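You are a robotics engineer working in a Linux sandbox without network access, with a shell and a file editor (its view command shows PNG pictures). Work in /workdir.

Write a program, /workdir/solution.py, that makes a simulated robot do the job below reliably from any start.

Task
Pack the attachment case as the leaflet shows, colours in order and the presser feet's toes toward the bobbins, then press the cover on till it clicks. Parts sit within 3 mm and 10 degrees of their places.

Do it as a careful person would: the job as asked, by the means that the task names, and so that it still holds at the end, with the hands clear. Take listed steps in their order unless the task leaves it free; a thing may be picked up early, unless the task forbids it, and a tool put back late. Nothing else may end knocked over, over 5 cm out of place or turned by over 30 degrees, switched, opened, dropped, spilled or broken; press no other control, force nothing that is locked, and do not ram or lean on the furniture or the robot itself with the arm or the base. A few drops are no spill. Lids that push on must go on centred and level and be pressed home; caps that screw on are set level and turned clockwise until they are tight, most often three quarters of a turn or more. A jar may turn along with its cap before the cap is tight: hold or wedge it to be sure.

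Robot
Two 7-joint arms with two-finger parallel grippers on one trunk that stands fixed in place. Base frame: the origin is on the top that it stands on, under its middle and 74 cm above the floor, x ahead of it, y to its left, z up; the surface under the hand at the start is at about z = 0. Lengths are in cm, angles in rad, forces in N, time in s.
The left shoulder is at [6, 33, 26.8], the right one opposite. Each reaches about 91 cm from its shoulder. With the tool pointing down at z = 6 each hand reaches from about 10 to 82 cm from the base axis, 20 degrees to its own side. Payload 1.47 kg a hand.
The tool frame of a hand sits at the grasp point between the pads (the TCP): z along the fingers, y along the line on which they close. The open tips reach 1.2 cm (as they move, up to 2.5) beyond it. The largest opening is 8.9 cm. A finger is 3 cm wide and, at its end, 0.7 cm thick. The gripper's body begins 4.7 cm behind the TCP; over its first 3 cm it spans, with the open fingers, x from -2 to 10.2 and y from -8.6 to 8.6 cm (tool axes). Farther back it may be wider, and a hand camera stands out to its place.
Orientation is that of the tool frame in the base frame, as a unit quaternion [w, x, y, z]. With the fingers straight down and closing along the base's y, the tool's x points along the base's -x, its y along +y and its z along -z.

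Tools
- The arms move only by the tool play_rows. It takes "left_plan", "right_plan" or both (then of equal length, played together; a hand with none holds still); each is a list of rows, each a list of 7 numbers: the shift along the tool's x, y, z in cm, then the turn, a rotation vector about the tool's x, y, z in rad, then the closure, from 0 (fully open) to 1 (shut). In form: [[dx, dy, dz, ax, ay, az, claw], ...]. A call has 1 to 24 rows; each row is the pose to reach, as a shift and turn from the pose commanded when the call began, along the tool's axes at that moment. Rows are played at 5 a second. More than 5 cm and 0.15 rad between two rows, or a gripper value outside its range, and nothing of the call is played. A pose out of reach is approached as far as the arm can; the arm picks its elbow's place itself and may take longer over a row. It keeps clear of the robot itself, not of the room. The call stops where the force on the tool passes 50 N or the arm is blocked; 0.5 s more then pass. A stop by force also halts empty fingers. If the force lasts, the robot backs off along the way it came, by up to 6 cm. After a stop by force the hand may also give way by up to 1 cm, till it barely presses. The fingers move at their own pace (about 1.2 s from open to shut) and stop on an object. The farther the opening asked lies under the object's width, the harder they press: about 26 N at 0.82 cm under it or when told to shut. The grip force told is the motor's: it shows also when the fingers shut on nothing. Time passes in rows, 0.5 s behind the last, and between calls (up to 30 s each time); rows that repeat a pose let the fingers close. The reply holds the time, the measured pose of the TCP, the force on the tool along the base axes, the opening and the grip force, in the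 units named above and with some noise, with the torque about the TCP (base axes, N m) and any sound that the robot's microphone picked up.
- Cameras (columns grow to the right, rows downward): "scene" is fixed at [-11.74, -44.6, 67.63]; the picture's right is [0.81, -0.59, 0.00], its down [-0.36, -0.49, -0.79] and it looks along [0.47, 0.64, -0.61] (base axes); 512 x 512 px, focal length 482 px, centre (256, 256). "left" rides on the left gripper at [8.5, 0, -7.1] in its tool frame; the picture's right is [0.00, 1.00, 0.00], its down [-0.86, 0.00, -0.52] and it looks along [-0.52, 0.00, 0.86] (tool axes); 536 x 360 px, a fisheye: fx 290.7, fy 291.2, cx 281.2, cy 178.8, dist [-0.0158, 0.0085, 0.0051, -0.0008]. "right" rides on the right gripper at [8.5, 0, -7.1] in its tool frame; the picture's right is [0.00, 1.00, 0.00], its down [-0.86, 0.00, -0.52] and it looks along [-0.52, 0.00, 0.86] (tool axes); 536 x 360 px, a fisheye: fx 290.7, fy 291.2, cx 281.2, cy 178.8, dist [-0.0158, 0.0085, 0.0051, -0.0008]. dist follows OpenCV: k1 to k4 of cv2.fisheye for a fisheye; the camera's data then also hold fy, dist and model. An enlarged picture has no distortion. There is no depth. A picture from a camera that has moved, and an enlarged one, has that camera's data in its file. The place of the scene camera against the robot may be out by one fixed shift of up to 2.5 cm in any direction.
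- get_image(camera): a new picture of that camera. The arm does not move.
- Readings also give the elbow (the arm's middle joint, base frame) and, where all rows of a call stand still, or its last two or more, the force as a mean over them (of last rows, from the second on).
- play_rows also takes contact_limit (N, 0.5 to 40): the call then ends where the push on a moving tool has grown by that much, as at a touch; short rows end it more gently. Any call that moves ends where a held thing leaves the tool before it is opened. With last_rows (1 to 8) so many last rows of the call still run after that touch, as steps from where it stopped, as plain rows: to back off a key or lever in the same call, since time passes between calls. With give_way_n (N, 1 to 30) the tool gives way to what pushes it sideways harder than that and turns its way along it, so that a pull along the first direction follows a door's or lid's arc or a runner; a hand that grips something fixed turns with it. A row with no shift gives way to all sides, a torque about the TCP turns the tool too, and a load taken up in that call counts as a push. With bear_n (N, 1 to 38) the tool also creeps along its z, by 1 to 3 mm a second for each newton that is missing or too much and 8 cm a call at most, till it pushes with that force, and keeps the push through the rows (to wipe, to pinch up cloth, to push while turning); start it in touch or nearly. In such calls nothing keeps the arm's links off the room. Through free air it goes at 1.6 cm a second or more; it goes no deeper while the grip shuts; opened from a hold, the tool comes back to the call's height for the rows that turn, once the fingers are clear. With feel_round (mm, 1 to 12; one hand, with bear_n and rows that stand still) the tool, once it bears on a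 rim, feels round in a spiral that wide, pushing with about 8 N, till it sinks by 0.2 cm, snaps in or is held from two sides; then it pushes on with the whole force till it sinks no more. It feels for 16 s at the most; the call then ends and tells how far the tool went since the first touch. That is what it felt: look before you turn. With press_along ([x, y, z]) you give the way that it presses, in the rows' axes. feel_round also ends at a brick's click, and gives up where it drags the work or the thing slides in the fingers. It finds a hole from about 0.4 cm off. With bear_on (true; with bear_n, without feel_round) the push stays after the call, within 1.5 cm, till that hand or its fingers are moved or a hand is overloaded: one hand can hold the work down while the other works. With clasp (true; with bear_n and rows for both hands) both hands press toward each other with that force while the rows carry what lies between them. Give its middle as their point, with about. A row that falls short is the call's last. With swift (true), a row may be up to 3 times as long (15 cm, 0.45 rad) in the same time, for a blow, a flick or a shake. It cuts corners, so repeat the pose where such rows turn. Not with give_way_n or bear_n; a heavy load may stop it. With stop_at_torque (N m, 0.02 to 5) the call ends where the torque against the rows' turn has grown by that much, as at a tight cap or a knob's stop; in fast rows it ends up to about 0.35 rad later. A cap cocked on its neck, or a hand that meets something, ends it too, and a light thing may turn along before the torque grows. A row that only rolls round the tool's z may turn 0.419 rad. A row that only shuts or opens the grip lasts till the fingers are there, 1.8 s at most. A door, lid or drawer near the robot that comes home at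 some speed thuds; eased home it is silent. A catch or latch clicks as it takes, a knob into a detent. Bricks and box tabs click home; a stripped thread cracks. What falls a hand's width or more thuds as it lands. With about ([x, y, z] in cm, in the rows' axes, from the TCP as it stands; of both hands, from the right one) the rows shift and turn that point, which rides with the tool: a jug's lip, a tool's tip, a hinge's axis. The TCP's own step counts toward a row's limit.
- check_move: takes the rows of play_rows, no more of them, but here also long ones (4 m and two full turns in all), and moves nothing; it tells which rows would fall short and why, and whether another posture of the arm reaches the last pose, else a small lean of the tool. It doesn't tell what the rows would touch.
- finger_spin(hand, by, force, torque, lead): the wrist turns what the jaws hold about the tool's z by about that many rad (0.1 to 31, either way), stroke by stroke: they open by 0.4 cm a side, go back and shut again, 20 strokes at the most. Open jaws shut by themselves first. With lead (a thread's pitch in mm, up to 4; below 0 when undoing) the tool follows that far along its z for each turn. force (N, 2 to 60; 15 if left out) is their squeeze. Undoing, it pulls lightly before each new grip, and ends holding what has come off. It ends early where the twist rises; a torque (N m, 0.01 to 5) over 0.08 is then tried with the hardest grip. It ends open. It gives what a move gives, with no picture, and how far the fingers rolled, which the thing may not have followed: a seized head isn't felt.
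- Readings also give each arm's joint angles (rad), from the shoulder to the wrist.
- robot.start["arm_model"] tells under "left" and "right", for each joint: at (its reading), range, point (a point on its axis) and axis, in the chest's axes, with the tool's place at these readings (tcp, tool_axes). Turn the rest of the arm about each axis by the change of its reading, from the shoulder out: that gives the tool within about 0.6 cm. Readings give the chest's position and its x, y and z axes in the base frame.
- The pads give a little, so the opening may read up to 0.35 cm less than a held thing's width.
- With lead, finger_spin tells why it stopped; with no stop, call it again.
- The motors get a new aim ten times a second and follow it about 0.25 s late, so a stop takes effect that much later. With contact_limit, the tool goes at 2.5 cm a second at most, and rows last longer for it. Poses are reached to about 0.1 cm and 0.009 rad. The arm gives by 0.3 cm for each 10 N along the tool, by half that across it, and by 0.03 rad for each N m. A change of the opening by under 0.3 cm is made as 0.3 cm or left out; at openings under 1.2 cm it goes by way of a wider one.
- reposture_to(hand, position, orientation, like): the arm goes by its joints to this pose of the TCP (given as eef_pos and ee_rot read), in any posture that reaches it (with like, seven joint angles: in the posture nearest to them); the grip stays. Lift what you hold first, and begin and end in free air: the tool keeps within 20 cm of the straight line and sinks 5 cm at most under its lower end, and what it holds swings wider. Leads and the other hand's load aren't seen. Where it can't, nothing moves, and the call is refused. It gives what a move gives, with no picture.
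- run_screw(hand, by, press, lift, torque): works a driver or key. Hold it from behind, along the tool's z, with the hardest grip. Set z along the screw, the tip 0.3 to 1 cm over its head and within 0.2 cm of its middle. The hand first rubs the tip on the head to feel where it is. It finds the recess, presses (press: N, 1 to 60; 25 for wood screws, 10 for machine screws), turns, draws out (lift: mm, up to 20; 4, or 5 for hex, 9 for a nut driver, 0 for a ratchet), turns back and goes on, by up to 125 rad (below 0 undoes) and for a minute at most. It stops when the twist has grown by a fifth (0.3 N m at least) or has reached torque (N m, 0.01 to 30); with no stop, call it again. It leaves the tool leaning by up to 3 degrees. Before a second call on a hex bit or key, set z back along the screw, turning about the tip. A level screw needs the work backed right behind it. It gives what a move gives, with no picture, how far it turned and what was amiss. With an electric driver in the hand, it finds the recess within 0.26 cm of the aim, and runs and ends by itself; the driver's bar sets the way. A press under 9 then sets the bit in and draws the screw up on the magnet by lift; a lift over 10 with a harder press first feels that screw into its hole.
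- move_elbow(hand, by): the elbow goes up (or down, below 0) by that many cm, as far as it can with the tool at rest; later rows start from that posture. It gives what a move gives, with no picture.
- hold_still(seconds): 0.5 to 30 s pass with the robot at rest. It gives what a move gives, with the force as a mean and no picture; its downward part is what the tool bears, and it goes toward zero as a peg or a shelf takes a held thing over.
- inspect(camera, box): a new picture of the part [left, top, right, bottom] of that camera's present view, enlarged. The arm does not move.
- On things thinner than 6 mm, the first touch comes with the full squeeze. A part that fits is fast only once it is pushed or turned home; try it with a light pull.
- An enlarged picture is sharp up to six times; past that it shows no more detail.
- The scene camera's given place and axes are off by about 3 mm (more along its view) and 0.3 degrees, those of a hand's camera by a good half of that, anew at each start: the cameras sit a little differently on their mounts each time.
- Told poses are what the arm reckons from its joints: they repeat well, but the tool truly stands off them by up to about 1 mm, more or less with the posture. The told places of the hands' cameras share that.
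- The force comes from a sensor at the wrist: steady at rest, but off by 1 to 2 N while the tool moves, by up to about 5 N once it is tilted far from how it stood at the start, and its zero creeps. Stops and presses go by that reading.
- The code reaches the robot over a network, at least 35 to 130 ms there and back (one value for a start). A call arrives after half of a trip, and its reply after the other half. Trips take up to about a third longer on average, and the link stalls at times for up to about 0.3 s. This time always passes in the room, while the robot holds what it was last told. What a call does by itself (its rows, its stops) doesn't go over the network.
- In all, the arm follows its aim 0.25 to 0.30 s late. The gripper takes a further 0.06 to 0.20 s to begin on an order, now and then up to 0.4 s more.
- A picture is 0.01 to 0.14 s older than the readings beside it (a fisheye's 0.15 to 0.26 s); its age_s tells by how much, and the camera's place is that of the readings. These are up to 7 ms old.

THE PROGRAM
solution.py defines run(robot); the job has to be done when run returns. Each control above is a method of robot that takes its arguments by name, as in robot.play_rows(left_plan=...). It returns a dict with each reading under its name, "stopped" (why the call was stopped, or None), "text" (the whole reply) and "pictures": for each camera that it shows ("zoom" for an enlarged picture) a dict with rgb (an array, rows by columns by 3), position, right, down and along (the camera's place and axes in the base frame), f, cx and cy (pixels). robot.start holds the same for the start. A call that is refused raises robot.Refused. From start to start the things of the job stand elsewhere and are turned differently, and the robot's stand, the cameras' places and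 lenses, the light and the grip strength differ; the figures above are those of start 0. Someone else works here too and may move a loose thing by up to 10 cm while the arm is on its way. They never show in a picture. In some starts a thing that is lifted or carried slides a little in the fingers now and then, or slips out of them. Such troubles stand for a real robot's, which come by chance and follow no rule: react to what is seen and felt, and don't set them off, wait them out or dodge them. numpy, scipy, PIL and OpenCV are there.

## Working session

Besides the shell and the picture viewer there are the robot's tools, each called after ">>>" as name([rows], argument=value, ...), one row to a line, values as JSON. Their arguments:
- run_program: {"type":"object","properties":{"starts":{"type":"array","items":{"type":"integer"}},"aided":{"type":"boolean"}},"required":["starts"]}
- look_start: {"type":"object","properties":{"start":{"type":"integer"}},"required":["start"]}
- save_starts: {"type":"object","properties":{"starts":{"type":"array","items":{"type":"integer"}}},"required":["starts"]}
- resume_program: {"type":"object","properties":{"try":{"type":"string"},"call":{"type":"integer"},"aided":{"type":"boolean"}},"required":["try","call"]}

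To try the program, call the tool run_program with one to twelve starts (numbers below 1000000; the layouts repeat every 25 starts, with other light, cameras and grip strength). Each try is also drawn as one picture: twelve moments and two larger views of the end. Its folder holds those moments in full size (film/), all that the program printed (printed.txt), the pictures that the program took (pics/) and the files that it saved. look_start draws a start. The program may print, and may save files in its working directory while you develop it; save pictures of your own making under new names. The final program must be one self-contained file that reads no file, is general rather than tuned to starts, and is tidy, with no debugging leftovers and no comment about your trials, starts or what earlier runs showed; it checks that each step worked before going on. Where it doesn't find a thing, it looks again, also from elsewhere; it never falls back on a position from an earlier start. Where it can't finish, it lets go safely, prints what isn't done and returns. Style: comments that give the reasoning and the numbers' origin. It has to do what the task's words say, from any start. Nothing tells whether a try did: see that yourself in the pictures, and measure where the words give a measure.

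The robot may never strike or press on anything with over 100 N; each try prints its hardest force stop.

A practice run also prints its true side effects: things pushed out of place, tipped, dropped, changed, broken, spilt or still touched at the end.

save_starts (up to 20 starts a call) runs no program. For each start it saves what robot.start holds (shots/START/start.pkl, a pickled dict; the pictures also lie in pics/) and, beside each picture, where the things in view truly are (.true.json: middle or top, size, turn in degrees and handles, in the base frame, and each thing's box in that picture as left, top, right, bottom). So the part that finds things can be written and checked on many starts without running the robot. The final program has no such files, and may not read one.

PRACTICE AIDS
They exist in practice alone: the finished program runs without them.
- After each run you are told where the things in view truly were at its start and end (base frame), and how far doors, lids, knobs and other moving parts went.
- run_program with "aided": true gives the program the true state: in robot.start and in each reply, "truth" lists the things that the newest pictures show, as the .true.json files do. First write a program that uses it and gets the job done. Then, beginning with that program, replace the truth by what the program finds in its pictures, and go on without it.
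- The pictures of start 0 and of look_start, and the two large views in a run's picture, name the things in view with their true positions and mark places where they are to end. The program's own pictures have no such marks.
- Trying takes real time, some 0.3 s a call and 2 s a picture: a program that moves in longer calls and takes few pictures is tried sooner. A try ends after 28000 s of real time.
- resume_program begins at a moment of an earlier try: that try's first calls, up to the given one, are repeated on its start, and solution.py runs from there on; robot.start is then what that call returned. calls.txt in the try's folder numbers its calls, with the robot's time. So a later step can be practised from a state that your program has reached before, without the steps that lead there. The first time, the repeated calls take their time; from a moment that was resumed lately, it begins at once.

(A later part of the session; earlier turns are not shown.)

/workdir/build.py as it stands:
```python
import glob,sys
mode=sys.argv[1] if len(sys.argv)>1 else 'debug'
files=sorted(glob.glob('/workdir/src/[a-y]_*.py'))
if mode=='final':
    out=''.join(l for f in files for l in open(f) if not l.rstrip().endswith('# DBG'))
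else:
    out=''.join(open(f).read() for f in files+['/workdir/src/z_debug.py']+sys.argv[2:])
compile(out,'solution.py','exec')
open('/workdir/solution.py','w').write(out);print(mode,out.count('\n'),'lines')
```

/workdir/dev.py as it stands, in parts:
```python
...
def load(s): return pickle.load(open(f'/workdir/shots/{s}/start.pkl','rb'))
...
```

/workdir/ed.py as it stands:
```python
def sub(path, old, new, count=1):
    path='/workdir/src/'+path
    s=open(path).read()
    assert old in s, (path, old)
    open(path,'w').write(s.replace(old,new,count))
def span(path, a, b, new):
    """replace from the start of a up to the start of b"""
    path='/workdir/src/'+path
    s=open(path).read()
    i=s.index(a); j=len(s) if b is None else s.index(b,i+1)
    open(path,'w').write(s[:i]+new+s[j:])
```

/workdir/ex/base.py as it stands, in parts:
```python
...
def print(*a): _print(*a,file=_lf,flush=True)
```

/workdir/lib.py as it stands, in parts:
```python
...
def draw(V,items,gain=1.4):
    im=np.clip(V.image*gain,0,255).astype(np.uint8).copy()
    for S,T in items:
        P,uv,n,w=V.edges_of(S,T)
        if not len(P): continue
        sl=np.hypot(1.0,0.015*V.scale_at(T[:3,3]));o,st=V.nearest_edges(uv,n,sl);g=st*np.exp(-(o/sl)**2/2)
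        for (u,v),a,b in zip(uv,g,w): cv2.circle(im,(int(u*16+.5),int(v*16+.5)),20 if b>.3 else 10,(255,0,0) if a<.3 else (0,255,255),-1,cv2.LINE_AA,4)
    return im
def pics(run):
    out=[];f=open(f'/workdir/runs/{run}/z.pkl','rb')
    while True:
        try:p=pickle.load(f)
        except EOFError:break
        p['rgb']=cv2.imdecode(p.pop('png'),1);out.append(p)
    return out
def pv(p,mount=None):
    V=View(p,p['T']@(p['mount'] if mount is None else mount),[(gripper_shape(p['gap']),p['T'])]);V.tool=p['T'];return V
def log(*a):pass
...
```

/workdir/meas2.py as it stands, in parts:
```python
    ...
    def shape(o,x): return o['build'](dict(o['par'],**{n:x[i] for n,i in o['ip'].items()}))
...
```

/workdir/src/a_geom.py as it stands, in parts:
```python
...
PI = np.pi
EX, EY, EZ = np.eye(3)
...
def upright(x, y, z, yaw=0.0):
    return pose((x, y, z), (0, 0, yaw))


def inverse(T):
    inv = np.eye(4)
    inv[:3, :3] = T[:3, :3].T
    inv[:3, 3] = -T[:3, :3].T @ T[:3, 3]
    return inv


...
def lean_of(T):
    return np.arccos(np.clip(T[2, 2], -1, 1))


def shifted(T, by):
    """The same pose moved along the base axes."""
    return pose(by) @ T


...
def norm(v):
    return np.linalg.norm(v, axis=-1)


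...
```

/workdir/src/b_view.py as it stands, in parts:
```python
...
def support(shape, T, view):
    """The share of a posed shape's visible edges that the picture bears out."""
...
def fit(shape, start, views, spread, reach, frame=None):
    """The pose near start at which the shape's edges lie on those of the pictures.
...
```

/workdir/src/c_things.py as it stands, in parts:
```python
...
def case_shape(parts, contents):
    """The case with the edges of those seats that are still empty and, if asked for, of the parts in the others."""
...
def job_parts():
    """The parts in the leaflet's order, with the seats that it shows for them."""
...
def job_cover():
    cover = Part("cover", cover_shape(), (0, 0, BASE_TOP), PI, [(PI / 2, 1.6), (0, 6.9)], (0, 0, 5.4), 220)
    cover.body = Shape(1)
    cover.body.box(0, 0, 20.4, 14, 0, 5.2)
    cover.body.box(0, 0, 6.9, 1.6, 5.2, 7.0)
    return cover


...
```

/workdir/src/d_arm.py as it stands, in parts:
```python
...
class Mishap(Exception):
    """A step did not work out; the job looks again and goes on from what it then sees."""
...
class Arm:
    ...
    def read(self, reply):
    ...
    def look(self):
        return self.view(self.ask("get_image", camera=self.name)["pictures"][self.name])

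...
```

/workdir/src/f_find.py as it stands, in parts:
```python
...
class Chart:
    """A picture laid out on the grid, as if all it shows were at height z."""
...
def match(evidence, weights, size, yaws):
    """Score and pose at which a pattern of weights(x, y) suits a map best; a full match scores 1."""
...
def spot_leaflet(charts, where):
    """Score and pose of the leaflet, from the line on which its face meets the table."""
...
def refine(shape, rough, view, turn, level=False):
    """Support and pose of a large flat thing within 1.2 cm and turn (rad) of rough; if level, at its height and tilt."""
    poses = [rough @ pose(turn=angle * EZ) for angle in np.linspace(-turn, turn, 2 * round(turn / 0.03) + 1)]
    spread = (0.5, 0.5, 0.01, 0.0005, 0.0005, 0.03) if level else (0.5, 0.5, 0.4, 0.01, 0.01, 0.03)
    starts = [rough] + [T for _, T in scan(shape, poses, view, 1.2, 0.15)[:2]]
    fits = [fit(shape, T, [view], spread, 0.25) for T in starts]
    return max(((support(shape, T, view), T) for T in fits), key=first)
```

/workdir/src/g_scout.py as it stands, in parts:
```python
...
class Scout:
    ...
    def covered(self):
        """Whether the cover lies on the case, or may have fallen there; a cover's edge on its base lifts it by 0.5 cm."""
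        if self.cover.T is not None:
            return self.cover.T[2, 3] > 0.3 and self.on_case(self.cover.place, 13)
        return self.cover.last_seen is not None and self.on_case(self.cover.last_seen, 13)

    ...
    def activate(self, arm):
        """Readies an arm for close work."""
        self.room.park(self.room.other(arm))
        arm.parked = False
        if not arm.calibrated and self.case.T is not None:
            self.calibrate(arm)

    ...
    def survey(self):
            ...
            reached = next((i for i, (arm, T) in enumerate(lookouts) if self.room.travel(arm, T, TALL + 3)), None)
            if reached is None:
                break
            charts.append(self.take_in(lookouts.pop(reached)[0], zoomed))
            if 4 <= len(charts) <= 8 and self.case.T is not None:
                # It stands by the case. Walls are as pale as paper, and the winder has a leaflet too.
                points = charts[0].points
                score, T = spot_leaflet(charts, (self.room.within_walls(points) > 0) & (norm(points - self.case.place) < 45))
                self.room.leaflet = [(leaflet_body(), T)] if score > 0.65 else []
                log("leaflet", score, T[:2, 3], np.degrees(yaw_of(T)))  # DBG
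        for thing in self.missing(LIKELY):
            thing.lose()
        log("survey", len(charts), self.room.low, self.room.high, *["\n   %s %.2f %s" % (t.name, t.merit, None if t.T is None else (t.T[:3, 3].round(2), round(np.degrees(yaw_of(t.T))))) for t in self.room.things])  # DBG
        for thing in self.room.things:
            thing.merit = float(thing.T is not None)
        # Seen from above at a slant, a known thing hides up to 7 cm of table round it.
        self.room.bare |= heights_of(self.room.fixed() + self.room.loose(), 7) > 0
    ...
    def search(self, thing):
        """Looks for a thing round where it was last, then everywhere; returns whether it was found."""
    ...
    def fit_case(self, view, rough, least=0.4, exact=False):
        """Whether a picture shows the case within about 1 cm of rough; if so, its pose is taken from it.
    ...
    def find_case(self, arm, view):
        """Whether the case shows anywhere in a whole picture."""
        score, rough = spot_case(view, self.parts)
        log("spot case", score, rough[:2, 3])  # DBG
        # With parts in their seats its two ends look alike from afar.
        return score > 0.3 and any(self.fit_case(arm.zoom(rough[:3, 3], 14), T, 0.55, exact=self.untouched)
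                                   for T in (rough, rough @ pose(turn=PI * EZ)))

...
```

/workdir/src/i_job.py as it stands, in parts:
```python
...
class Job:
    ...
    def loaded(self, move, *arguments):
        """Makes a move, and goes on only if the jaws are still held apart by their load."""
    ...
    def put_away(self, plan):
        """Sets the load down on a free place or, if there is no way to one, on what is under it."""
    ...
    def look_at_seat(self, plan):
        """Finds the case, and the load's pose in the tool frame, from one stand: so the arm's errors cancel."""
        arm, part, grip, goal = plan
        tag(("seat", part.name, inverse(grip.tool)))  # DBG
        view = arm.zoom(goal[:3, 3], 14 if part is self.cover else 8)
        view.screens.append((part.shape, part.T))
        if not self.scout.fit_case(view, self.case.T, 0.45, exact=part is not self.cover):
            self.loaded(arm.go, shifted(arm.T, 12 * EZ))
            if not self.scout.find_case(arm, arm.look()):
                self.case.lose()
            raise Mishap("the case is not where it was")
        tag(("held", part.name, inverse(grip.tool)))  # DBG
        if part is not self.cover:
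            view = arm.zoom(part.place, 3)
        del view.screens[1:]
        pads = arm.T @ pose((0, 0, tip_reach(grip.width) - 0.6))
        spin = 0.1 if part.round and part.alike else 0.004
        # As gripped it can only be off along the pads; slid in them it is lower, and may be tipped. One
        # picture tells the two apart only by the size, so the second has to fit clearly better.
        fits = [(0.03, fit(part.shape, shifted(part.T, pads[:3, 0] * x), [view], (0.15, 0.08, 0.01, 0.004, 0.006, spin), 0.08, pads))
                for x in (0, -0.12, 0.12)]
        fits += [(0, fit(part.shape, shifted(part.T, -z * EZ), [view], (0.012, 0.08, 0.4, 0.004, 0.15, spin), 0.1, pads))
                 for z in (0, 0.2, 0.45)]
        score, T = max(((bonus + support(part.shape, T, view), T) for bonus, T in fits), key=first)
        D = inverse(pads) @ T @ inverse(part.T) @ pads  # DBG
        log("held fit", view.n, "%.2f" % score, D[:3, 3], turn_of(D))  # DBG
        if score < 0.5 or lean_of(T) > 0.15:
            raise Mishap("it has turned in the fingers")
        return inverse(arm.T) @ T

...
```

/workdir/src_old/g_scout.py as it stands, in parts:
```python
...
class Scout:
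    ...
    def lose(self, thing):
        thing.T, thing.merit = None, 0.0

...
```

```bash
cd /workdir && cat > t_heldstat.py <<'EOF'
import glob,re,sys,numpy as np
rows=[]
for f in sorted(glob.glob('runs/0[23]*/log.txt')):
    if f<'runs/'+sys.argv[1]: continue
    h=None;c=None
    for l in open(f):
        if 'case fit' in l: c=l
        if 'held fit' in l: h=l
        if ' probe ' in l and h:
            v=[float(x) for x in re.findall(r'-?\d+\.\d*',h[h.index('held fit')+8:])]
            name=l[l.index('probe')+6:l.index(' short')]; short=float(l.split('short')[1].split()[0])
            cs=float(c.split('case fit')[1].split()[1])
            rows.append((f[5:-8],name,int(h.split()[3]),v,short,cs)); h=None
print(len(rows))
for r in rows:
    v=r[3]
    if abs(v[3])>0.03 or abs(v[5])>0.02 or r[4]>0.17 and r[1]!='cover' or r[4]>0.3: print(r[0],r[1],r[2],np.round(v,3).tolist(),'short',r[4])
print('cover case scores',sorted(r[5] for r in rows if r[1]=='cover'))
print('cover held',sorted(r[3][0] for r in rows if r[1]=='cover'))
print('part case scores',sorted(r[5] for r in rows if r[1]!='cover')[:10])
print('part held',sorted((r[3][0],r[1]) for r in rows if r[1]!='cover')[:10])
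EOF
python t_heldstat.py 027; sed -n 1,40p lib.py
```

```text
279
027_start12 bobbin case 68 [0.82, -0.065, -0.006, 0.196, 0.0, 0.0, -0.032] short 0.0
027_start12 orange needle pack 81 [0.89, -0.054, 0.008, 0.013, 0.001, 0.025, -0.001] short 0.29
027_start12 orange needle pack 83 [0.92, -0.052, 0.008, 0.009, 0.002, 0.004, -0.001] short 0.26
027_start12 purple needle pack 89 [0.89, -0.004, -0.008, 0.28, 0.0, 0.012, 0.001] short 0.04
027_start24 zip foot 50 [0.84, -0.05, -0.01, 0.302, -0.001, -0.002, 0.003] short 0.21
027_start24 zip foot 52 [0.82, -0.05, -0.008, 0.299, -0.001, -0.002, 0.004] short 0.23
027_start24 zip foot 54 [0.84, -0.049, -0.008, 0.296, -0.001, -0.002, 0.004] short -0.06
027_start24 bobbin case 95 [0.9, 0.114, 0.006, -0.175, -0.001, 0.001, 0.002] short -0.02
027_start24 oil bottle 157 [0.85, 0.123, 0.009, -0.171, -0.004, 0.008, 0.0] short 0.01
027_start6 yellow bobbin 45 [0.9, 0.119, -0.017, -0.11, -0.001, 0.004, 0.0] short 0.77
027_start6 yellow bobbin 47 [0.91, 0.121, -0.017, -0.112, -0.001, 0.005, 0.0] short 0.65
027_start6 yellow bobbin 49 [0.9, 0.116, -0.017, -0.106, -0.001, 0.005, 0.0] short 0.76
027_start6 yellow bobbin 51 [0.89, 0.118, -0.017, -0.108, -0.001, 0.006, 0.0] short 0.08
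027_start6 hemming foot 85 [0.84, 0.018, -0.022, -0.093, 0.003, -0.007, -0.001] short 0.0
027_start6 bobbin case 89 [0.92, 0.016, -0.02, -0.006, 0.0, 0.001, 0.002] short 0.23
027_start6 purple needle pack 103 [0.93, -0.043, -0.005, 0.013, 0.001, 0.008, -0.0] short 0.18
027_start6 purple needle pack 105 [0.94, -0.04, -0.007, 0.01, 0.001, 0.007, -0.001] short 0.25
027_start9 yellow bobbin 39 [0.82, 0.014, 0.001, -0.091, 0.0, 0.006, -0.0] short 0.11
027_start9 orange needle pack 78 [0.89, 0.01, -0.009, 0.004, -0.0, 0.004, 0.0] short 0.26
027_start9 orange needle pack 80 [0.87, 0.007, -0.009, 0.004, 0.0, 0.027, -0.0] short 0.02
027_start9 seam guide 92 [0.75, 0.028, 0.01, -0.023, 0.001, 0.035, 0.0] short 0.06
029_start15 red bobbin 30 [0.9, -0.025, -0.033, 0.003, -0.0, -0.0, 0.0] short 0.67
029_start15 red bobbin 32 [0.9, -0.025, -0.033, 0.003, 0.0, 0.0, 0.0] short 0.71
029_start15 red bobbin 34 [0.9, -0.025, -0.032, 0.004, 0.0, 0.002, 0.0] short 0.87
029_start15 yellow bobbin 40 [0.88, -0.027, -0.03, 0.0, -0.0, 0.0, 0.0] short 0.84
029_start15 green bobbin 46 [0.9, -0.023, -0.029, 0.001, -0.0, 0.001, 0.0] short 0.78
029_start15 green bobbin 48 [0.88, -0.003, -0.028, -0.019, 0.001, 0.028, -0.0] short 0.75
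029_start15 green bobbin 50 [0.88, -0.002, -0.026, -0.013, 0.001, 0.039, -0.0] short 0.06
029_start15 orange needle pack 78 [0.91, -0.053, -0.04, 0.007, 0.002, 0.005, -0.002] short 0.26
029_start15 orange needle pack 80 [0.94, -0.054, -0.019, 0.007, 0.002, 0.005, -0.002] short 0.26
029_start15 orange needle pack 82 [0.91, -0.005, -0.001, -0.07, 0.002, 0.051, -0.002] short 0.03
029_start22 red bobbin 33 [0.91, -0.002, 0.006, 0.004, -0.0, 0.001, -0.0] short 0.67
029_start22 red bobbin 35 [0.91, -0.002, 0.006, 0.004, -0.0, 0.0, -0.0] short 0.69
029_start22 oil bottle 100 [0.84, 0.003, 0.005, 0.061, 0.001, 0.008, -0.0] short 0.03
029_start22 seam guide 104 [0.72, 0.003, 0.005, 0.015, 0.001, 0.038, -0.001] short 0.11
029_start24 orange needle pack 68 [0.85, -0.027, -0.018, 0.146, -0.0, 0.046, 0.0] short 0.09
030_start103 orange needle pack 83 [0.85, -0.019, -0.001, -0.005, -0.001, 0.052, 0.0] short 0.05
030_start103 cover 100 [0.69, -0.008, -0.006, 0.124, -0.001, 0.0, 0.003] short 0.0
030_start106 gliding foot 59 [0.85, 0.001, -0.02, -0.004, 0.001, 0.001, -0.001] short 0.32
030_start106 gliding foot 61 [0.86, 0.0, -0.02, -0.004, 0.001, 0.0, -0.001] short 0.33
030_start106 gliding foot 63 [0.84, -0.001, -0.02, -0.004, 0.001, 0.001, -0.002] short 0.38
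030_start106 bobbin case 87 [0.92, -0.029, -0.019, 0.003, 0.0, -0.001, 0.003] short 0.27
030_start106 purple needle pack 97 [0.89, -0.013, -0.016, -0.003, 0.002, 0.038, -0.002] short -0.0
030_start106 seam guide 106 [0.68, -0.01, -0.038, -0.136, -0.003, -0.027, 0.003] short 0.05
030_start109 yellow bobbin 34 [0.87, 0.004, -0.001, -0.072, 0.0, -0.007, 0.0] short 0.03
030_start109 bobbin case 69 [0.91, -0.055, 0.017, -0.007, -0.0, 0.001, -0.003] short 0.22
030_start109 orange needle pack 81 [0.91, -0.02, 0.001, 0.004, 0.004, 0.044, -0.004] short 0.04
030_start109 seam guide 93 [0.77, -0.001, 0.008, -0.051, -0.0, 0.06, -0.0] short 0.38
030_start109 seam guide 95 [0.77, -0.003, 0.008, -0.051, -0.0, 0.06, 0.0] short 0.19
030_start109 seam guide 97 [0.74, -0.001, 0.006, -0.055, -0.0, 0.063, 0.0] short 0.41
030_start109 seam guide 99 [0.77, 0.0, 0.006, -0.058, -0.0, 0.063, 0.001] short 0.18
030_start109 seam guide 101 [0.77, -0.05, 0.015, 0.004, 0.003, 0.002, 0.001] short 0.33
030_start109 seam guide 103 [0.76, 0.001, 0.006, -0.059, -0.0, 0.064, 0.0] short 0.29
030_start112 red bobbin 35 [0.94, 0.017, -0.026, -0.002, 0.0, -0.001, 0.0] short 0.48
030_start112 bobbin case 65 [0.87, -0.06, -0.026, 0.001, 0.002, 0.001, -0.008] short 0.35
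030_start113 zip foot 67 [0.64, -0.002, -0.024, 0.226, 0.002, 0.008, 0.001] short -0.0
030_start113 seam guide 104 [0.75, 0.001, -0.028, -0.112, -0.0, 0.033, 0.0] short 0.08
030_start114 yellow bobbin 43 [0.87, -0.031, -0.019, -0.006, 0.0, -0.008, -0.0] short 0.62
030_start114 yellow bobbin 45 [0.86, -0.002, -0.02, -0.07, 0.001, -0.01, 0.0] short 0.09
030_start114 purple needle pack 88 [0.87, -0.045, -0.021, -0.005, 0.0, -0.004, 0.002] short 0.23
030_start114 purple needle pack 90 [0.9, -0.045, -0.022, -0.005, 0.001, -0.004, 0.002] short 0.27
030_start116 red bobbin 30 [0.92, -0.029, 0.001, -0.008, -0.0, -0.009, -0.0] short 0.62
030_start116 hemming foot 78 [0.86, 0.01, -0.008, 0.322, -0.0, 0.01, -0.002] short -0.06
030_start116 seam guide 103 [0.76, -0.04, -0.012, 0.001, 0.0, 0.001, -0.001] short 0.26
030_start121 yellow bobbin 41 [0.89, 0.036, 0.016, -0.003, 0.0, -0.0, 0.0] short 0.67
030_start121 yellow bobbin 43 [0.92, 0.037, 0.016, -0.004, 0.0, -0.0, 0.0] short 0.87
030_start121 yellow bobbin 45 [0.88, 0.039, 0.019, -0.004, 0.001, -0.001, 0.0] short 0.75
030_start121 bobbin case 72 [0.9, 0.059, 0.019, -0.003, -0.0, -0.0, 0.009] short 0.3
030_start121 orange needle pack 88 [0.93, 0.001, 0.019, -0.043, 0.0, 0.028, 0.0] short -0.01
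030_start121 seam guide 100 [0.73, -0.0, 0.016, -0.037, -0.001, 0.035, 0.0] short 0.06
030_start123 bobbin case 66 [0.96, 0.065, -0.006, -0.001, -0.001, 0.001, 0.002] short 0.21
030_start123 orange needle pack 76 [0.89, 0.004, -0.008, -0.011, 0.001, 0.032, -0.002] short -0.03
030_start123 purple needle pack 81 [0.96, 0.01, -0.011, 0.004, 0.0, 0.006, -0.001] short 0.26
030_start123 seam guide 91 [0.76, 0.001, -0.009, -0.026, 0.0, 0.063, -0.0] short 0.12
030_start124 gliding foot 60 [0.89, -0.0, 0.005, 0.287, -0.0, -0.013, -0.0] short 0.0
030_start124 bobbin case 73 [0.97, -0.011, -0.01, -0.005, 0.0, 0.001, -0.003] short 0.24
030_start124 orange needle pack 83 [0.93, -0.041, -0.007, 0.007, -0.002, 0.006, 0.003] short 0.24
cover case scores [0.47, 0.48, 0.5, 0.52, 0.52, 0.54, 0.55, 0.55, 0.56, 0.57, 0.58, 0.58, 0.59, 0.62, 0.63]
cover held [0.64, 0.64, 0.64, 0.67, 0.68, 0.69, 0.7, 0.73, 0.73, 0.74, 0.74, 0.75, 0.76, 0.76, 0.77]
part case scores [0.67, 0.67, 0.69, 0.7, 0.73, 0.73, 0.74, 0.74, 0.74, 0.74]
part held [(0.64, 'zip foot'), (0.65, 'gliding foot'), (0.68, 'seam guide'), (0.72, 'seam guide'), (0.72, 'zip foot'), (0.73, 'hemming foot'), (0.73, 'seam guide'), (0.74, 'seam guide'), (0.74, 'seam guide'), (0.75, 'seam guide')]
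import os
os.environ["OMP_NUM_THREADS"]=os.environ["OPENBLAS_NUM_THREADS"]="1"
import glob
for f in sorted(glob.glob('/workdir/src/[a-y]_*.py')): exec(compile(open(f).read(),f,'exec'))
from dev import load,truth,montage,pickle,json
_a=0.5428
M0=pose((8.5,0,-7.1));M0[:3,:3]=np.array([[0,1,0],[-np.cos(_a),0,-np.sin(_a)],[-np.sin(_a),0,np.cos(_a)]]).T
def mkview(p,fix=np.eye(4)):
    T=pose(p['tp']);T[:3,:3]=p['tR']
    V=View(p,T@M0@fix,[(gripper_shape(p.get('gap',8.9)),T)]);V.tool=T
    return V
def draw(V,items,gain=1.4):
    im=np.clip(V.image*gain,0,255).astype(np.uint8).copy()
    for S,T in items:
        P,uv,n,w=V.edges_of(S,T)
        if not len(P): continue
        sl=np.hypot(1.0,0.015*V.scale_at(T[:3,3]));o,st=V.nearest_edges(uv,n,sl);g=st*np.exp(-(o/sl)**2/2)
        for (u,v),a,b in zip(uv,g,w): cv2.circle(im,(int(u*16+.5),int(v*16+.5)),20 if b>.3 else 10,(255,0,0) if a<.3 else (0,255,255),-1,cv2.LINE_AA,4)
    return im
def pics(run):
    out=[];f=open(f'/workdir/runs/{run}/z.pkl','rb')
    while True:
        try:p=pickle.load(f)
        except EOFError:break
        p['rgb']=cv2.imdecode(p.pop('png'),1);out.append(p)
    return out
def pv(p,mount=None):
    V=View(p,p['T']@(p['mount'] if mount is None else mount),[(gripper_shape(p['gap']),p['T'])]);V.tool=p['T'];return V
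def log(*a):pass
def tag(*a):pass
np.set_printoptions(suppress=True,linewidth=200,precision=3)
class FakeRobot:
    def __init__(s,n): s.start=load(n)
_ST={'arms':[]}
```

```bash
cd /workdir && cat > t_thru.py <<'EOF'
from lib import *
import sys
parts=job_parts()
for p in parts: p.packed=True
cover=job_cover(); S=case_shape(parts,True)
rng=np.random.default_rng(0); ims=[]
for run in sorted(glob.glob('runs/0[23]*'))[-16:]:
    run=run[5:]
    if not os.path.exists(f'runs/{run}/z.pkl'): continue
    L=[l for l in open(f'runs/{run}/log.txt') if 'case fit' in l]
    for p in pics(run):
        if isinstance(p['tag'],tuple) and p['tag'][:2]==('seat','cover'):
            l=[l for l in L if l.split()[3]==str(p['n'])]
            if not l: continue
            xy=[float(x) for x in l[0].split('[')[1].split(']')[0].split()][:2]
            V=pv(p); V.screens.append((cover.shape,p['T']@p['tag'][2]))
            T0=upright(*xy,0,-PI/2); s0,T=refine(S,T0,V,0.06,True)
            wrong=[]
            for k in range(10):
                a=rng.uniform(-PI,PI); d=rng.uniform(2,9)
                s,T1=refine(S,upright(xy[0]+d*np.cos(a),xy[1]+d*np.sin(a),0,-PI/2+rng.normal(0,0.03)),V,0.06,True)
                if norm((T1-T)[:2,3])>0.3: wrong.append(s)
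            print(run,p['n'],'%.2f'%s0,'wrong',np.sort(wrong)[::-1][:4].round(2),flush=True)
            if '113' in run or '112' in run: ims.append(draw(V,[(S,T)],1.8))
            break
cv2.imwrite('v/thru.png',np.hstack([cv2.resize(i,(700,int(700*ims[0].shape[0]/ims[0].shape[1]))) for i in ims])[...,::-1])
EOF
timeout 550 python t_thru.py
```

```text
027_start6 124 0.59 wrong [0.2  0.18 0.15 0.15]
027_start9 96 0.48 wrong [0.29 0.29 0.28 0.24]
029_start15 104 0.58 wrong [0.29 0.27 0.27 0.17]
029_start22 108 0.50 wrong [0.26 0.19 0.19 0.17]
029_start24 107 0.47 wrong [0.25 0.22 0.22 0.15]
030_start103 100 0.52 wrong [0.32 0.3  0.21 0.18]
030_start106 111 0.55 wrong [0.33 0.28 0.24 0.21]
030_start109 114 0.54 wrong [0.21 0.21 0.19 0.18]
030_start112 97 0.57 wrong [0.37 0.27 0.22 0.22]
030_start113 109 0.41 wrong [0.17 0.13 0.12 0.11]
030_start114 104 0.58 wrong [0.39 0.38 0.22 0.19]
030_start116 109 0.62 wrong [0.43 0.43 0.19 0.17]
030_start121 105 0.56 wrong [0.18 0.15 0.14 0.13]
030_start123 95 0.55 wrong [0.34 0.31 0.19 0.18]
030_start124 105 0.62 wrong [0.4  0.37 0.33 0.19]
```

View /workdir/v/thru.png

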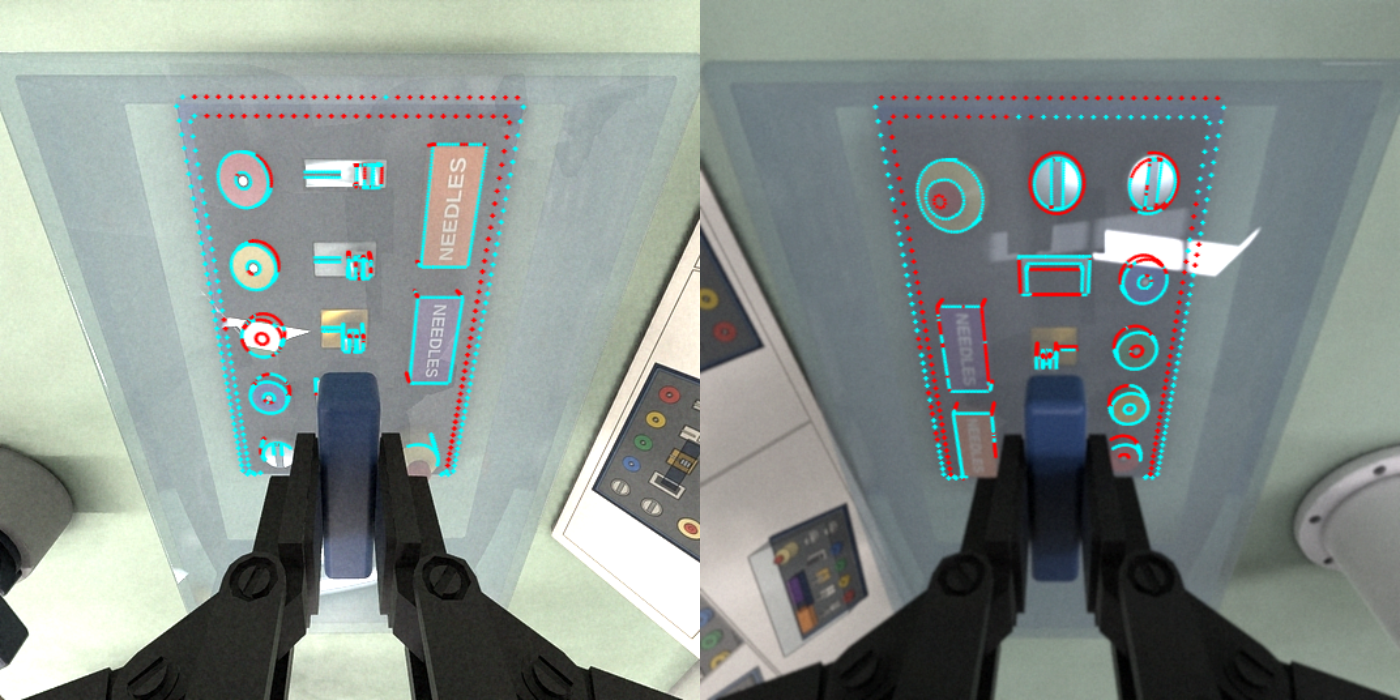

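```bash
cd /workdir && cat > t_margins.py <<'EOF'
import glob,re,sys,numpy as np,pickle
from collections import defaultdict
D=defaultdict(list)
for f in sorted(glob.glob('runs/0*/log.txt')):
    if f<'runs/'+sys.argv[1] or 'resume' in f: continue
    run=f[5:-8]; tags={}
    try:
        z=open(f[:-7]+'z.pkl','rb')
        while True:
            p=pickle.load(z); tags[p['n']]=p['tag'] if isinstance(p['tag'],str) else p['tag'][0]
    except (EOFError,FileNotFoundError): pass
    cur=''
    for l in open(f):
        w=l.split()
        if len(w)<3: continue
        if w[1]=='==': cur=' '.join(x for x in w[2:] if x[0].isalpha() and x!='False')
        if run=='030_start113' and re.match(r'\d',w[0]) and float(w[0])>610: break
        if w[1:3]==['pick','fit']: D['pick'].append((float(w[4]),run,cur))
        if w[1:3]==['case','fit']: D['case '+tags.get(int(w[3]),'?')+(' cover' if cur=='cover' else '')].append((float(w[4]),run,w[0]))
        if w[1:3]==['cover','fit']: D['cover'+(' pick' if cur=='cover' else '')].append((float(w[3]),run,w[0]))
        if w[1:3]==['in','seat']: D['in seat'+(' review' if cur=='cover' else '')].append((float(w[-2]),run,' '.join(w[3:-2]),w[-1]))
        if w[1]=='leaflet': D['leaflet'].append((round(float(w[2]),2),run))
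        if w[1:3]==['spot','case']: D['spot'].append((round(float(w[3]),2),run))
        if w[1]=='study' and w[2]!='cover': D['study'].append((float(w[w.index('at')-1]),run,cur))
        if l.startswith('   ') and not re.match(r'\s*\d',l) and 'array' in l: D['survey'].append((float(re.search(r' (\d\.\d\d) ',l).group(1)),run,l[3:20]))
for k,v in D.items(): print(k,len(v),'med %.2f'%np.median([x[0] for x in v]),'\n    ',sorted(v)[:7])
print('in-seat offsets',sorted(((float(x[-1]),x[0],x[1],x[2]) for k in('in seat','in seat review') for x in D[k]),reverse=True)[:10])
EOF
python t_margins.py 027
```

```text
spot 18 med 0.69 
     [(0.28, '030_start113'), (0.56, '030_start112'), (0.58, '027_start12'), (0.58, '029_start24'), (0.61, '027_start24'), (0.63, '027_start6'), (0.63, '029_start22')]
case survey 17 med 0.85 
     [(0.79, '030_start113', '13.4'), (0.81, '027_start12', '11.6'), (0.82, '029_start24', '10.0'), (0.82, '030_start112', '10.0'), (0.82, '030_start121', '9.4'), (0.83, '027_start24', '9.3'), (0.84, '027_start9', '10.4')]
leaflet 47 med 0.80 
     [(0.68, '027_start6'), (0.69, '027_start6'), (0.7, '027_start6'), (0.71, '027_start9'), (0.71, '027_start9'), (0.72, '027_start6'), (0.72, '027_start6')]
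cover 20 med 0.74 
     [(0.38, '030_start113', '36.3'), (0.44, '027_start6', '9.3'), (0.48, '030_start114', '38.1'), (0.61, '027_start24', '9.3'), (0.63, '029_start24', '10.0'), (0.65, '027_start9', '45.9'), (0.65, '030_start113', '106.4')]
survey 255 med 0.84 
     [(0.6, '030_start103', 'zip foot 0.60 (ar'), (0.6, '030_start113', 'bobbin case 0.60 '), (0.6, '030_start113', 'seam guide 0.60 ('), (0.6, '030_start123', 'bobbin case 0.60 '), (0.61, '027_start9', 'hemming foot 0.61'), (0.61, '030_start121', 'purple needle pac'), (0.62, '030_start106', 'seam guide 0.62 (')]
case cal 170 med 0.86 
     [(0.71, '029_start24', '369.8'), (0.72, '029_start15', '415.9'), (0.75, '029_start15', '412.8'), (0.75, '030_start112', '355.9'), (0.75, '030_start113', '315.9'), (0.77, '029_start22', '64.9'), (0.77, '030_start113', '310.9')]
pick 295 med 0.83 
     [(0.0, '030_start106', 'hemming foot'), (0.0, '030_start109', 'orange needle pack'), (0.0, '030_start116', 'hemming foot'), (0.04, '030_start123', 'gliding foot'), (0.07, '029_start24', 'seam guide'), (0.35, '029_start22', 'hemming foot'), (0.5, '027_start24', 'seam guide')]
case seat 264 med 0.86 
     [(0.67, '030_start121', '540.2'), (0.67, '030_start123', '446.9'), (0.69, '027_start9', '585.2'), (0.7, '030_start113', '515.4'), (0.73, '027_start12', '447.6'), (0.73, '030_start121', '520.3'), (0.74, '029_start24', '494.2')]
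in seat 217 med 0.96 
     [(0.82, '030_start106', 'purple needle pack 98', '0.06'), (0.83, '030_start113', 'hemming foot 76', '0.04'), (0.84, '027_start9', 'bobbin case 75', '0.03'), (0.84, '029_start15', 'seam guide 101', '0.05'), (0.85, '029_start24', 'seam guide 104', '0.04'), (0.87, '027_start9', 'green bobbin 45', '0.03'), (0.87, '030_start112', 'bobbin case 77', '0.07')]
study 32 med 0.72 
     [(0.6, '027_start24', 'bobbin case'), (0.6, '027_start24', 'purple needle pack'), (0.6, '027_start24', 'purple needle pack'), (0.6, '027_start24', 'purple needle pack'), (0.61, '027_start24', 'purple needle pack'), (0.62, '027_start24', 'bobbin case'), (0.62, '027_start24', 'bobbin case')]
case review cover 21 med 0.74 
     [(0.65, '029_start22', '541.0'), (0.67, '030_start113', '576.5'), (0.68, '030_start113', '570.4'), (0.68, '030_start116', '626.1'), (0.7, '027_start9', '625.6'), (0.7, '030_start106', '629.5'), (0.71, '030_start109', '637.1')]
in seat review 226 med 0.96 
     [(0.66, '027_start12', 'seam guide 99', '0.05'), (0.67, '030_start114', 'seam guide 102', '0.07'), (0.71, '030_start113', 'bobbin case 106', '0.34'), (0.72, '027_start9', 'seam guide 94', '0.04'), (0.72, '029_start24', 'seam guide 105', '0.03'), (0.72, '030_start109', 'seam guide 112', '0.06'), (0.72, '030_start112', 'seam guide 94', '0.02')]
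cover pick 21 med 0.79 
     [(0.68, '027_start12', '531.3'), (0.68, '030_start113', '597.5'), (0.72, '027_start9', '630.8'), (0.72, '029_start22', '548.4'), (0.73, '027_start12', '510.3'), (0.75, '029_start24', '692.4'), (0.75, '030_start109', '643.3')]
case seat cover 16 med 0.55 
     [(0.41, '030_start113', '606.8'), (0.47, '029_start24', '701.9'), (0.48, '027_start9', '640.5'), (0.5, '029_start22', '559.5'), (0.52, '027_start12', '544.5'), (0.52, '030_start103', '631.6'), (0.54, '030_start109', '652.3')]
case case 11 med 0.70 
     [(0.65, '027_start24', '1331.0'), (0.67, '027_start24', '1086.1'), (0.67, '027_start24', '1134.5'), (0.68, '027_start24', '1232.1'), (0.69, '027_start24', '1182.6'), (0.7, '027_start24', '1279.6'), (0.73, '030_start109', '445.4')]
in-seat offsets [(0.42, 0.95, '030_start124', 'purple needle pack 102'), (0.42, 0.95, '030_start106', 'purple needle pack 108'), (0.34, 0.95, '030_start113', 'yellow bobbin 106'), (0.34, 0.71, '030_start113', 'bobbin case 106'), (0.32, 0.78, '030_start121', 'bobbin case 102'), (0.18, 0.97, '030_start114', 'orange needle pack 85'), (0.16, 0.87, '030_start124', 'seam guide 101'), (0.14, 0.96, '030_start109', 'zip foot 53'), (0.14, 0.92, '030_start114', 'bobbin case 81'), (0.13, 0.98, '029_start24', 'orange needle pack 105')]
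```

```bash
cd /workdir && grep -h " leaflet " runs/030*/log.txt runs/029*/log.txt | awk '{printf "%.2f ",$3}'; echo; cat > t_leaf2.py <<'EOF'
from lib import *
for run in sorted(glob.glob('runs/030*'))+sorted(glob.glob('runs/027*')):
    run=run[5:]; txt=open(f'runs/{run}/log.txt').read().split('\n')
    sv=[l for l in txt if ' survey ' in l][0]; tend=float(sv.split()[0])
    high=np.array([float(x) for x in sv.split('[')[2].split(']')[0].split()])
    case=np.array([float(x) for x in [l for l in txt if l.startswith('   case ')][0].split('[')[1].split(']')[0].split(',')])
    lf=[l for l in txt if ' leaflet ' in l][-1]; at=np.array([float(x) for x in lf.split('[')[1].split(']')[0].split()])
    P=[p for p in pics(run) if p['time']<=tend+.1 and p['tag']=='survey' and p.get('model')=='fisheye']
    charts=[Chart(pv(p)) for p in P]; pts=charts[0].points
    where=((high-pts[...,:2]).min(-1)>0)&(norm(pts-case)<45)
    out=[]
    for n in range(2,len(charts)+1):
        s,T=spot_leaflet(charts[:n],where); out.append('%.2f(%.1f)'%(s,norm(T[:2,3]-at)))
    s2,T2=spot_leaflet(charts,where&(norm(pts[...,:2]-at)>16))
    print(run,len(charts),out,'wrong %.2f'%s2,T2[:2,3].round(0),at,flush=True)
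EOF
timeout 560 python t_leaf2.py
```

```text
0.81 0.81 0.82 0.82 0.72 0.84 0.79 0.79 0.77 0.78 0.78 0.82 0.82 0.83 0.84 0.84 0.80 0.80 0.81 0.81 0.81 0.84 0.84 0.89 0.90 0.76 0.87 0.82 0.78 
030_start103 7 ['0.77(0.1)', '0.78(0.1)', '0.81(0.1)', '0.81(0.1)', '0.82(0.0)', '0.82(0.0)'] wrong 0.52 [18. 22.] [43.225 -8.338]
030_start106 4 ['0.74(1.2)', '0.71(0.1)', '0.72(0.0)'] wrong 0.49 [20. 34.] [42.138 12.305]
030_start109 4 ['0.81(0.3)', '0.81(0.2)', '0.84(0.0)'] wrong 0.56 [17. 25.] [42.974  6.839]
030_start112 8 ['0.76(0.9)', '0.78(0.1)', '0.79(0.1)', '0.79(0.1)', '0.77(0.1)', '0.78(0.0)', '0.78(0.0)'] wrong 0.53 [11. 29.] [43.004 17.336]
030_start113 12 ['0.76(0.2)', '0.80(0.1)', '0.82(0.0)', '0.82(0.0)', '0.83(0.0)', '0.84(0.0)', '0.84(0.0)', '0.85(0.0)', '0.85(0.0)', '0.85(0.0)', '0.83(0.1)'] wrong 0.52 [14. 22.] [45.222 24.079]
030_start114 12 ['0.78(0.1)', '0.80(0.0)', '0.80(0.0)', '0.80(0.0)', '0.81(0.0)', '0.81(0.0)', '0.81(0.0)', '0.82(0.0)', '0.82(0.0)', '0.82(0.0)', '0.82(0.1)'] wrong 0.53 [20. 39.] [41.897 31.765]
030_start116 4 ['0.81(0.1)', '0.84(0.2)', '0.84(0.0)'] wrong 0.54 [21. 36.] [48.185 19.781]
030_start121 4 ['0.81(0.1)', '0.82(0.1)', '0.84(0.0)'] wrong 0.51 [ 28. -23.] [47.659 -1.617]
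030_start123 5 ['0.88(0.3)', '0.89(0.3)', '0.89(0.2)', '0.90(0.0)'] wrong 0.50 [18.  2.] [50.468 -7.634]
030_start124 4 ['0.70(1.6)', '0.77(0.2)', '0.76(0.0)'] wrong 0.51 [18. 29.] [42.855 12.291]
027_start12 6 ['0.76(0.8)', '0.75(0.1)', '0.75(0.2)', '0.84(0.1)', '0.84(0.0)'] wrong 0.50 [19.  4.] [42.961 16.948]
027_start24 8 ['0.72(0.6)', '0.76(0.3)', '0.77(0.2)', '0.77(0.2)', '0.76(0.1)', '0.80(0.1)', '0.81(0.0)'] wrong 0.50 [19. 29.] [42.765 11.927]
027_start6 8 ['0.66(1.7)', '0.68(1.5)', '0.69(0.8)', '0.70(0.7)', '0.68(0.7)', '0.72(0.2)', '0.72(0.0)'] wrong 0.50 [22. 35.] [42.441 12.696]
027_start9 8 ['0.72(8.6)', '0.70(0.2)', '0.71(0.2)', '0.73(0.1)', '0.71(0.1)', '0.76(0.1)', '0.78(0.0)'] wrong 0.55 [16. 25.] [42.822  6.928]
```

```bash
cd /workdir && cat > tmp.py <<'EOF'
from ed import *
sub('i_job.py','''        if not self.scout.fit_case(view, self.case.T, 0.45, exact=part is not self.cover):
            self.loaded(arm.go, shifted(arm.T, 12 * EZ))
            if not self.scout.find_case(arm, arm.look()):
                self.case.lose()
            raise Mishap("the case is not where it was")
''','''        # The cover's two tinted walls leave only about half of the case's edges to be seen.
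        if not self.scout.fit_case(view, self.case.T, 0.28 if part is self.cover else 0.45, exact=part is not self.cover):
            self.loaded(arm.go, shifted(arm.T, 12 * EZ))
            if not self.scout.find_case(arm, arm.look()):
                # Until the hand is empty, the case's last place is the best guess of what to keep off.
                self.put_away(plan)
                self.case.lose()
            raise Mishap("the case is not where it was")
''')
span('i_job.py','''        # As gripped it can only be off along the pads''','''        D = inverse(pads)''','''        # As gripped it can only be off along the pads; slid in them it is lower, and may be tipped. One picture
        # tells the two apart only by the size, so the second has to fit clearly better, the more so if it isn't lower.
        gripped = [fit(part.shape, shifted(part.T, pads[:3, 0] * x), [view], (0.15, 0.08, 0.01, 0.004, 0.006, spin), 0.08, pads)
                   for x in (0, -0.12, 0.12)]
        slid = [fit(part.shape, shifted(part.T, -z * EZ), [view], (0.012, 0.08, 0.4, 0.004, 0.15, spin), 0.1, pads)
                for z in (0, 0.2, 0.45)]
        fits = [(0, T) for T in gripped] + [(0.03 if abs(T - part.T)[2, 3] > 0.13 else 0.08, T) for T in slid]
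        score, T = max(((support(part.shape, T, view) - handicap, T) for handicap, T in fits), key=first)
''')
sub('i_job.py','if score < 0.5 or lean_of(T) > 0.15:','if score < 0.45 or lean_of(T) > 0.15:')
sub('g_scout.py','''        if not arm.calibrated and self.case.T is not None:''','''        if not arm.calibrated and self.case.T is not None and not self.covered():''')
sub('g_scout.py','if score > 0.65 else []','if score > 0.62 else []')
EOF
python tmp.py && python build.py debug && grep -n "abs(T - part.T)" -B8 -A8 src/i_job.py
```

```text
debug 2472 lines
257-        pads = arm.T @ pose((0, 0, tip_reach(grip.width) - 0.6))
258-        spin = 0.1 if part.round and part.alike else 0.004
259-        # As gripped it can only be off along the pads; slid in them it is lower, and may be tipped. One picture
260-        # tells the two apart only by the size, so the second has to fit clearly better, the more so if it isn't lower.
261-        gripped = [fit(part.shape, shifted(part.T, pads[:3, 0] * x), [view], (0.15, 0.08, 0.01, 0.004, 0.006, spin), 0.08, pads)
262-                   for x in (0, -0.12, 0.12)]
263-        slid = [fit(part.shape, shifted(part.T, -z * EZ), [view], (0.012, 0.08, 0.4, 0.004, 0.15, spin), 0.1, pads)
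264-                for z in (0, 0.2, 0.45)]
265:        fits = [(0, T) for T in gripped] + [(0.03 if abs(T - part.T)[2, 3] > 0.13 else 0.08, T) for T in slid]
266-        score, T = max(((support(part.shape, T, view) - handicap, T) for handicap, T in fits), key=first)
267-        D = inverse(pads) @ T @ inverse(part.T) @ pads  # DBG
268-        log("held fit", view.n, "%.2f" % score, D[:3, 3], turn_of(D))  # DBG
269-        if score < 0.45 or lean_of(T) > 0.15:
270-            raise Mishap("it has turned in the fingers")
271-        return inverse(arm.T) @ T
272-
273-    def press(self, arm):
```

```bash
cd /workdir && cat > tmp.py <<'EOF'
from ed import *
sub('i_job.py','abs(T - part.T)[2, 3] > 0.13','(part.T - T)[2, 3] > 0.13')
EOF
python tmp.py && python build.py debug && cat > rep.py <<'EOF'
import sys,glob,re
for f in sorted(glob.glob('runs/%s*/log.txt'%sys.argv[1])):
    L=open(f).read().split('\n'); print('---',f[5:-8])
    pr=[l for l in L if ' probe ' in l]
    print('  probes',len(pr),'survey',[l.split()[2] for l in L if ' survey ' in l],'covercase',[l.split()[4] for l in L if 'case fit' in l][-1],'failopts',sum(l.endswith('None') and 'option' in l for l in L))
    for l in L:
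        if re.search('MISHAP|DROP|REFUSED| pull |press 40|study|check |replan|gone',l) or ('STOP' in l and 'as was asked' not in l and 'left the tool' not in l) or ('HEARD' in l and 'HEARD None' not in l and 'snap' not in l): print('  ',l[:150])
EOF
(nohup sh -c 'for s in 23 24; do MOVES=0.15 python sim.py 0.3 $s 0 1 2 3 4 5 6 7 8 9 10 11 12 13 14 15 16 17 18 19 20 21 22 23 24; done' > v/simbatch3.txt 2>&1 &)
```

```text
debug 2472 lines
```

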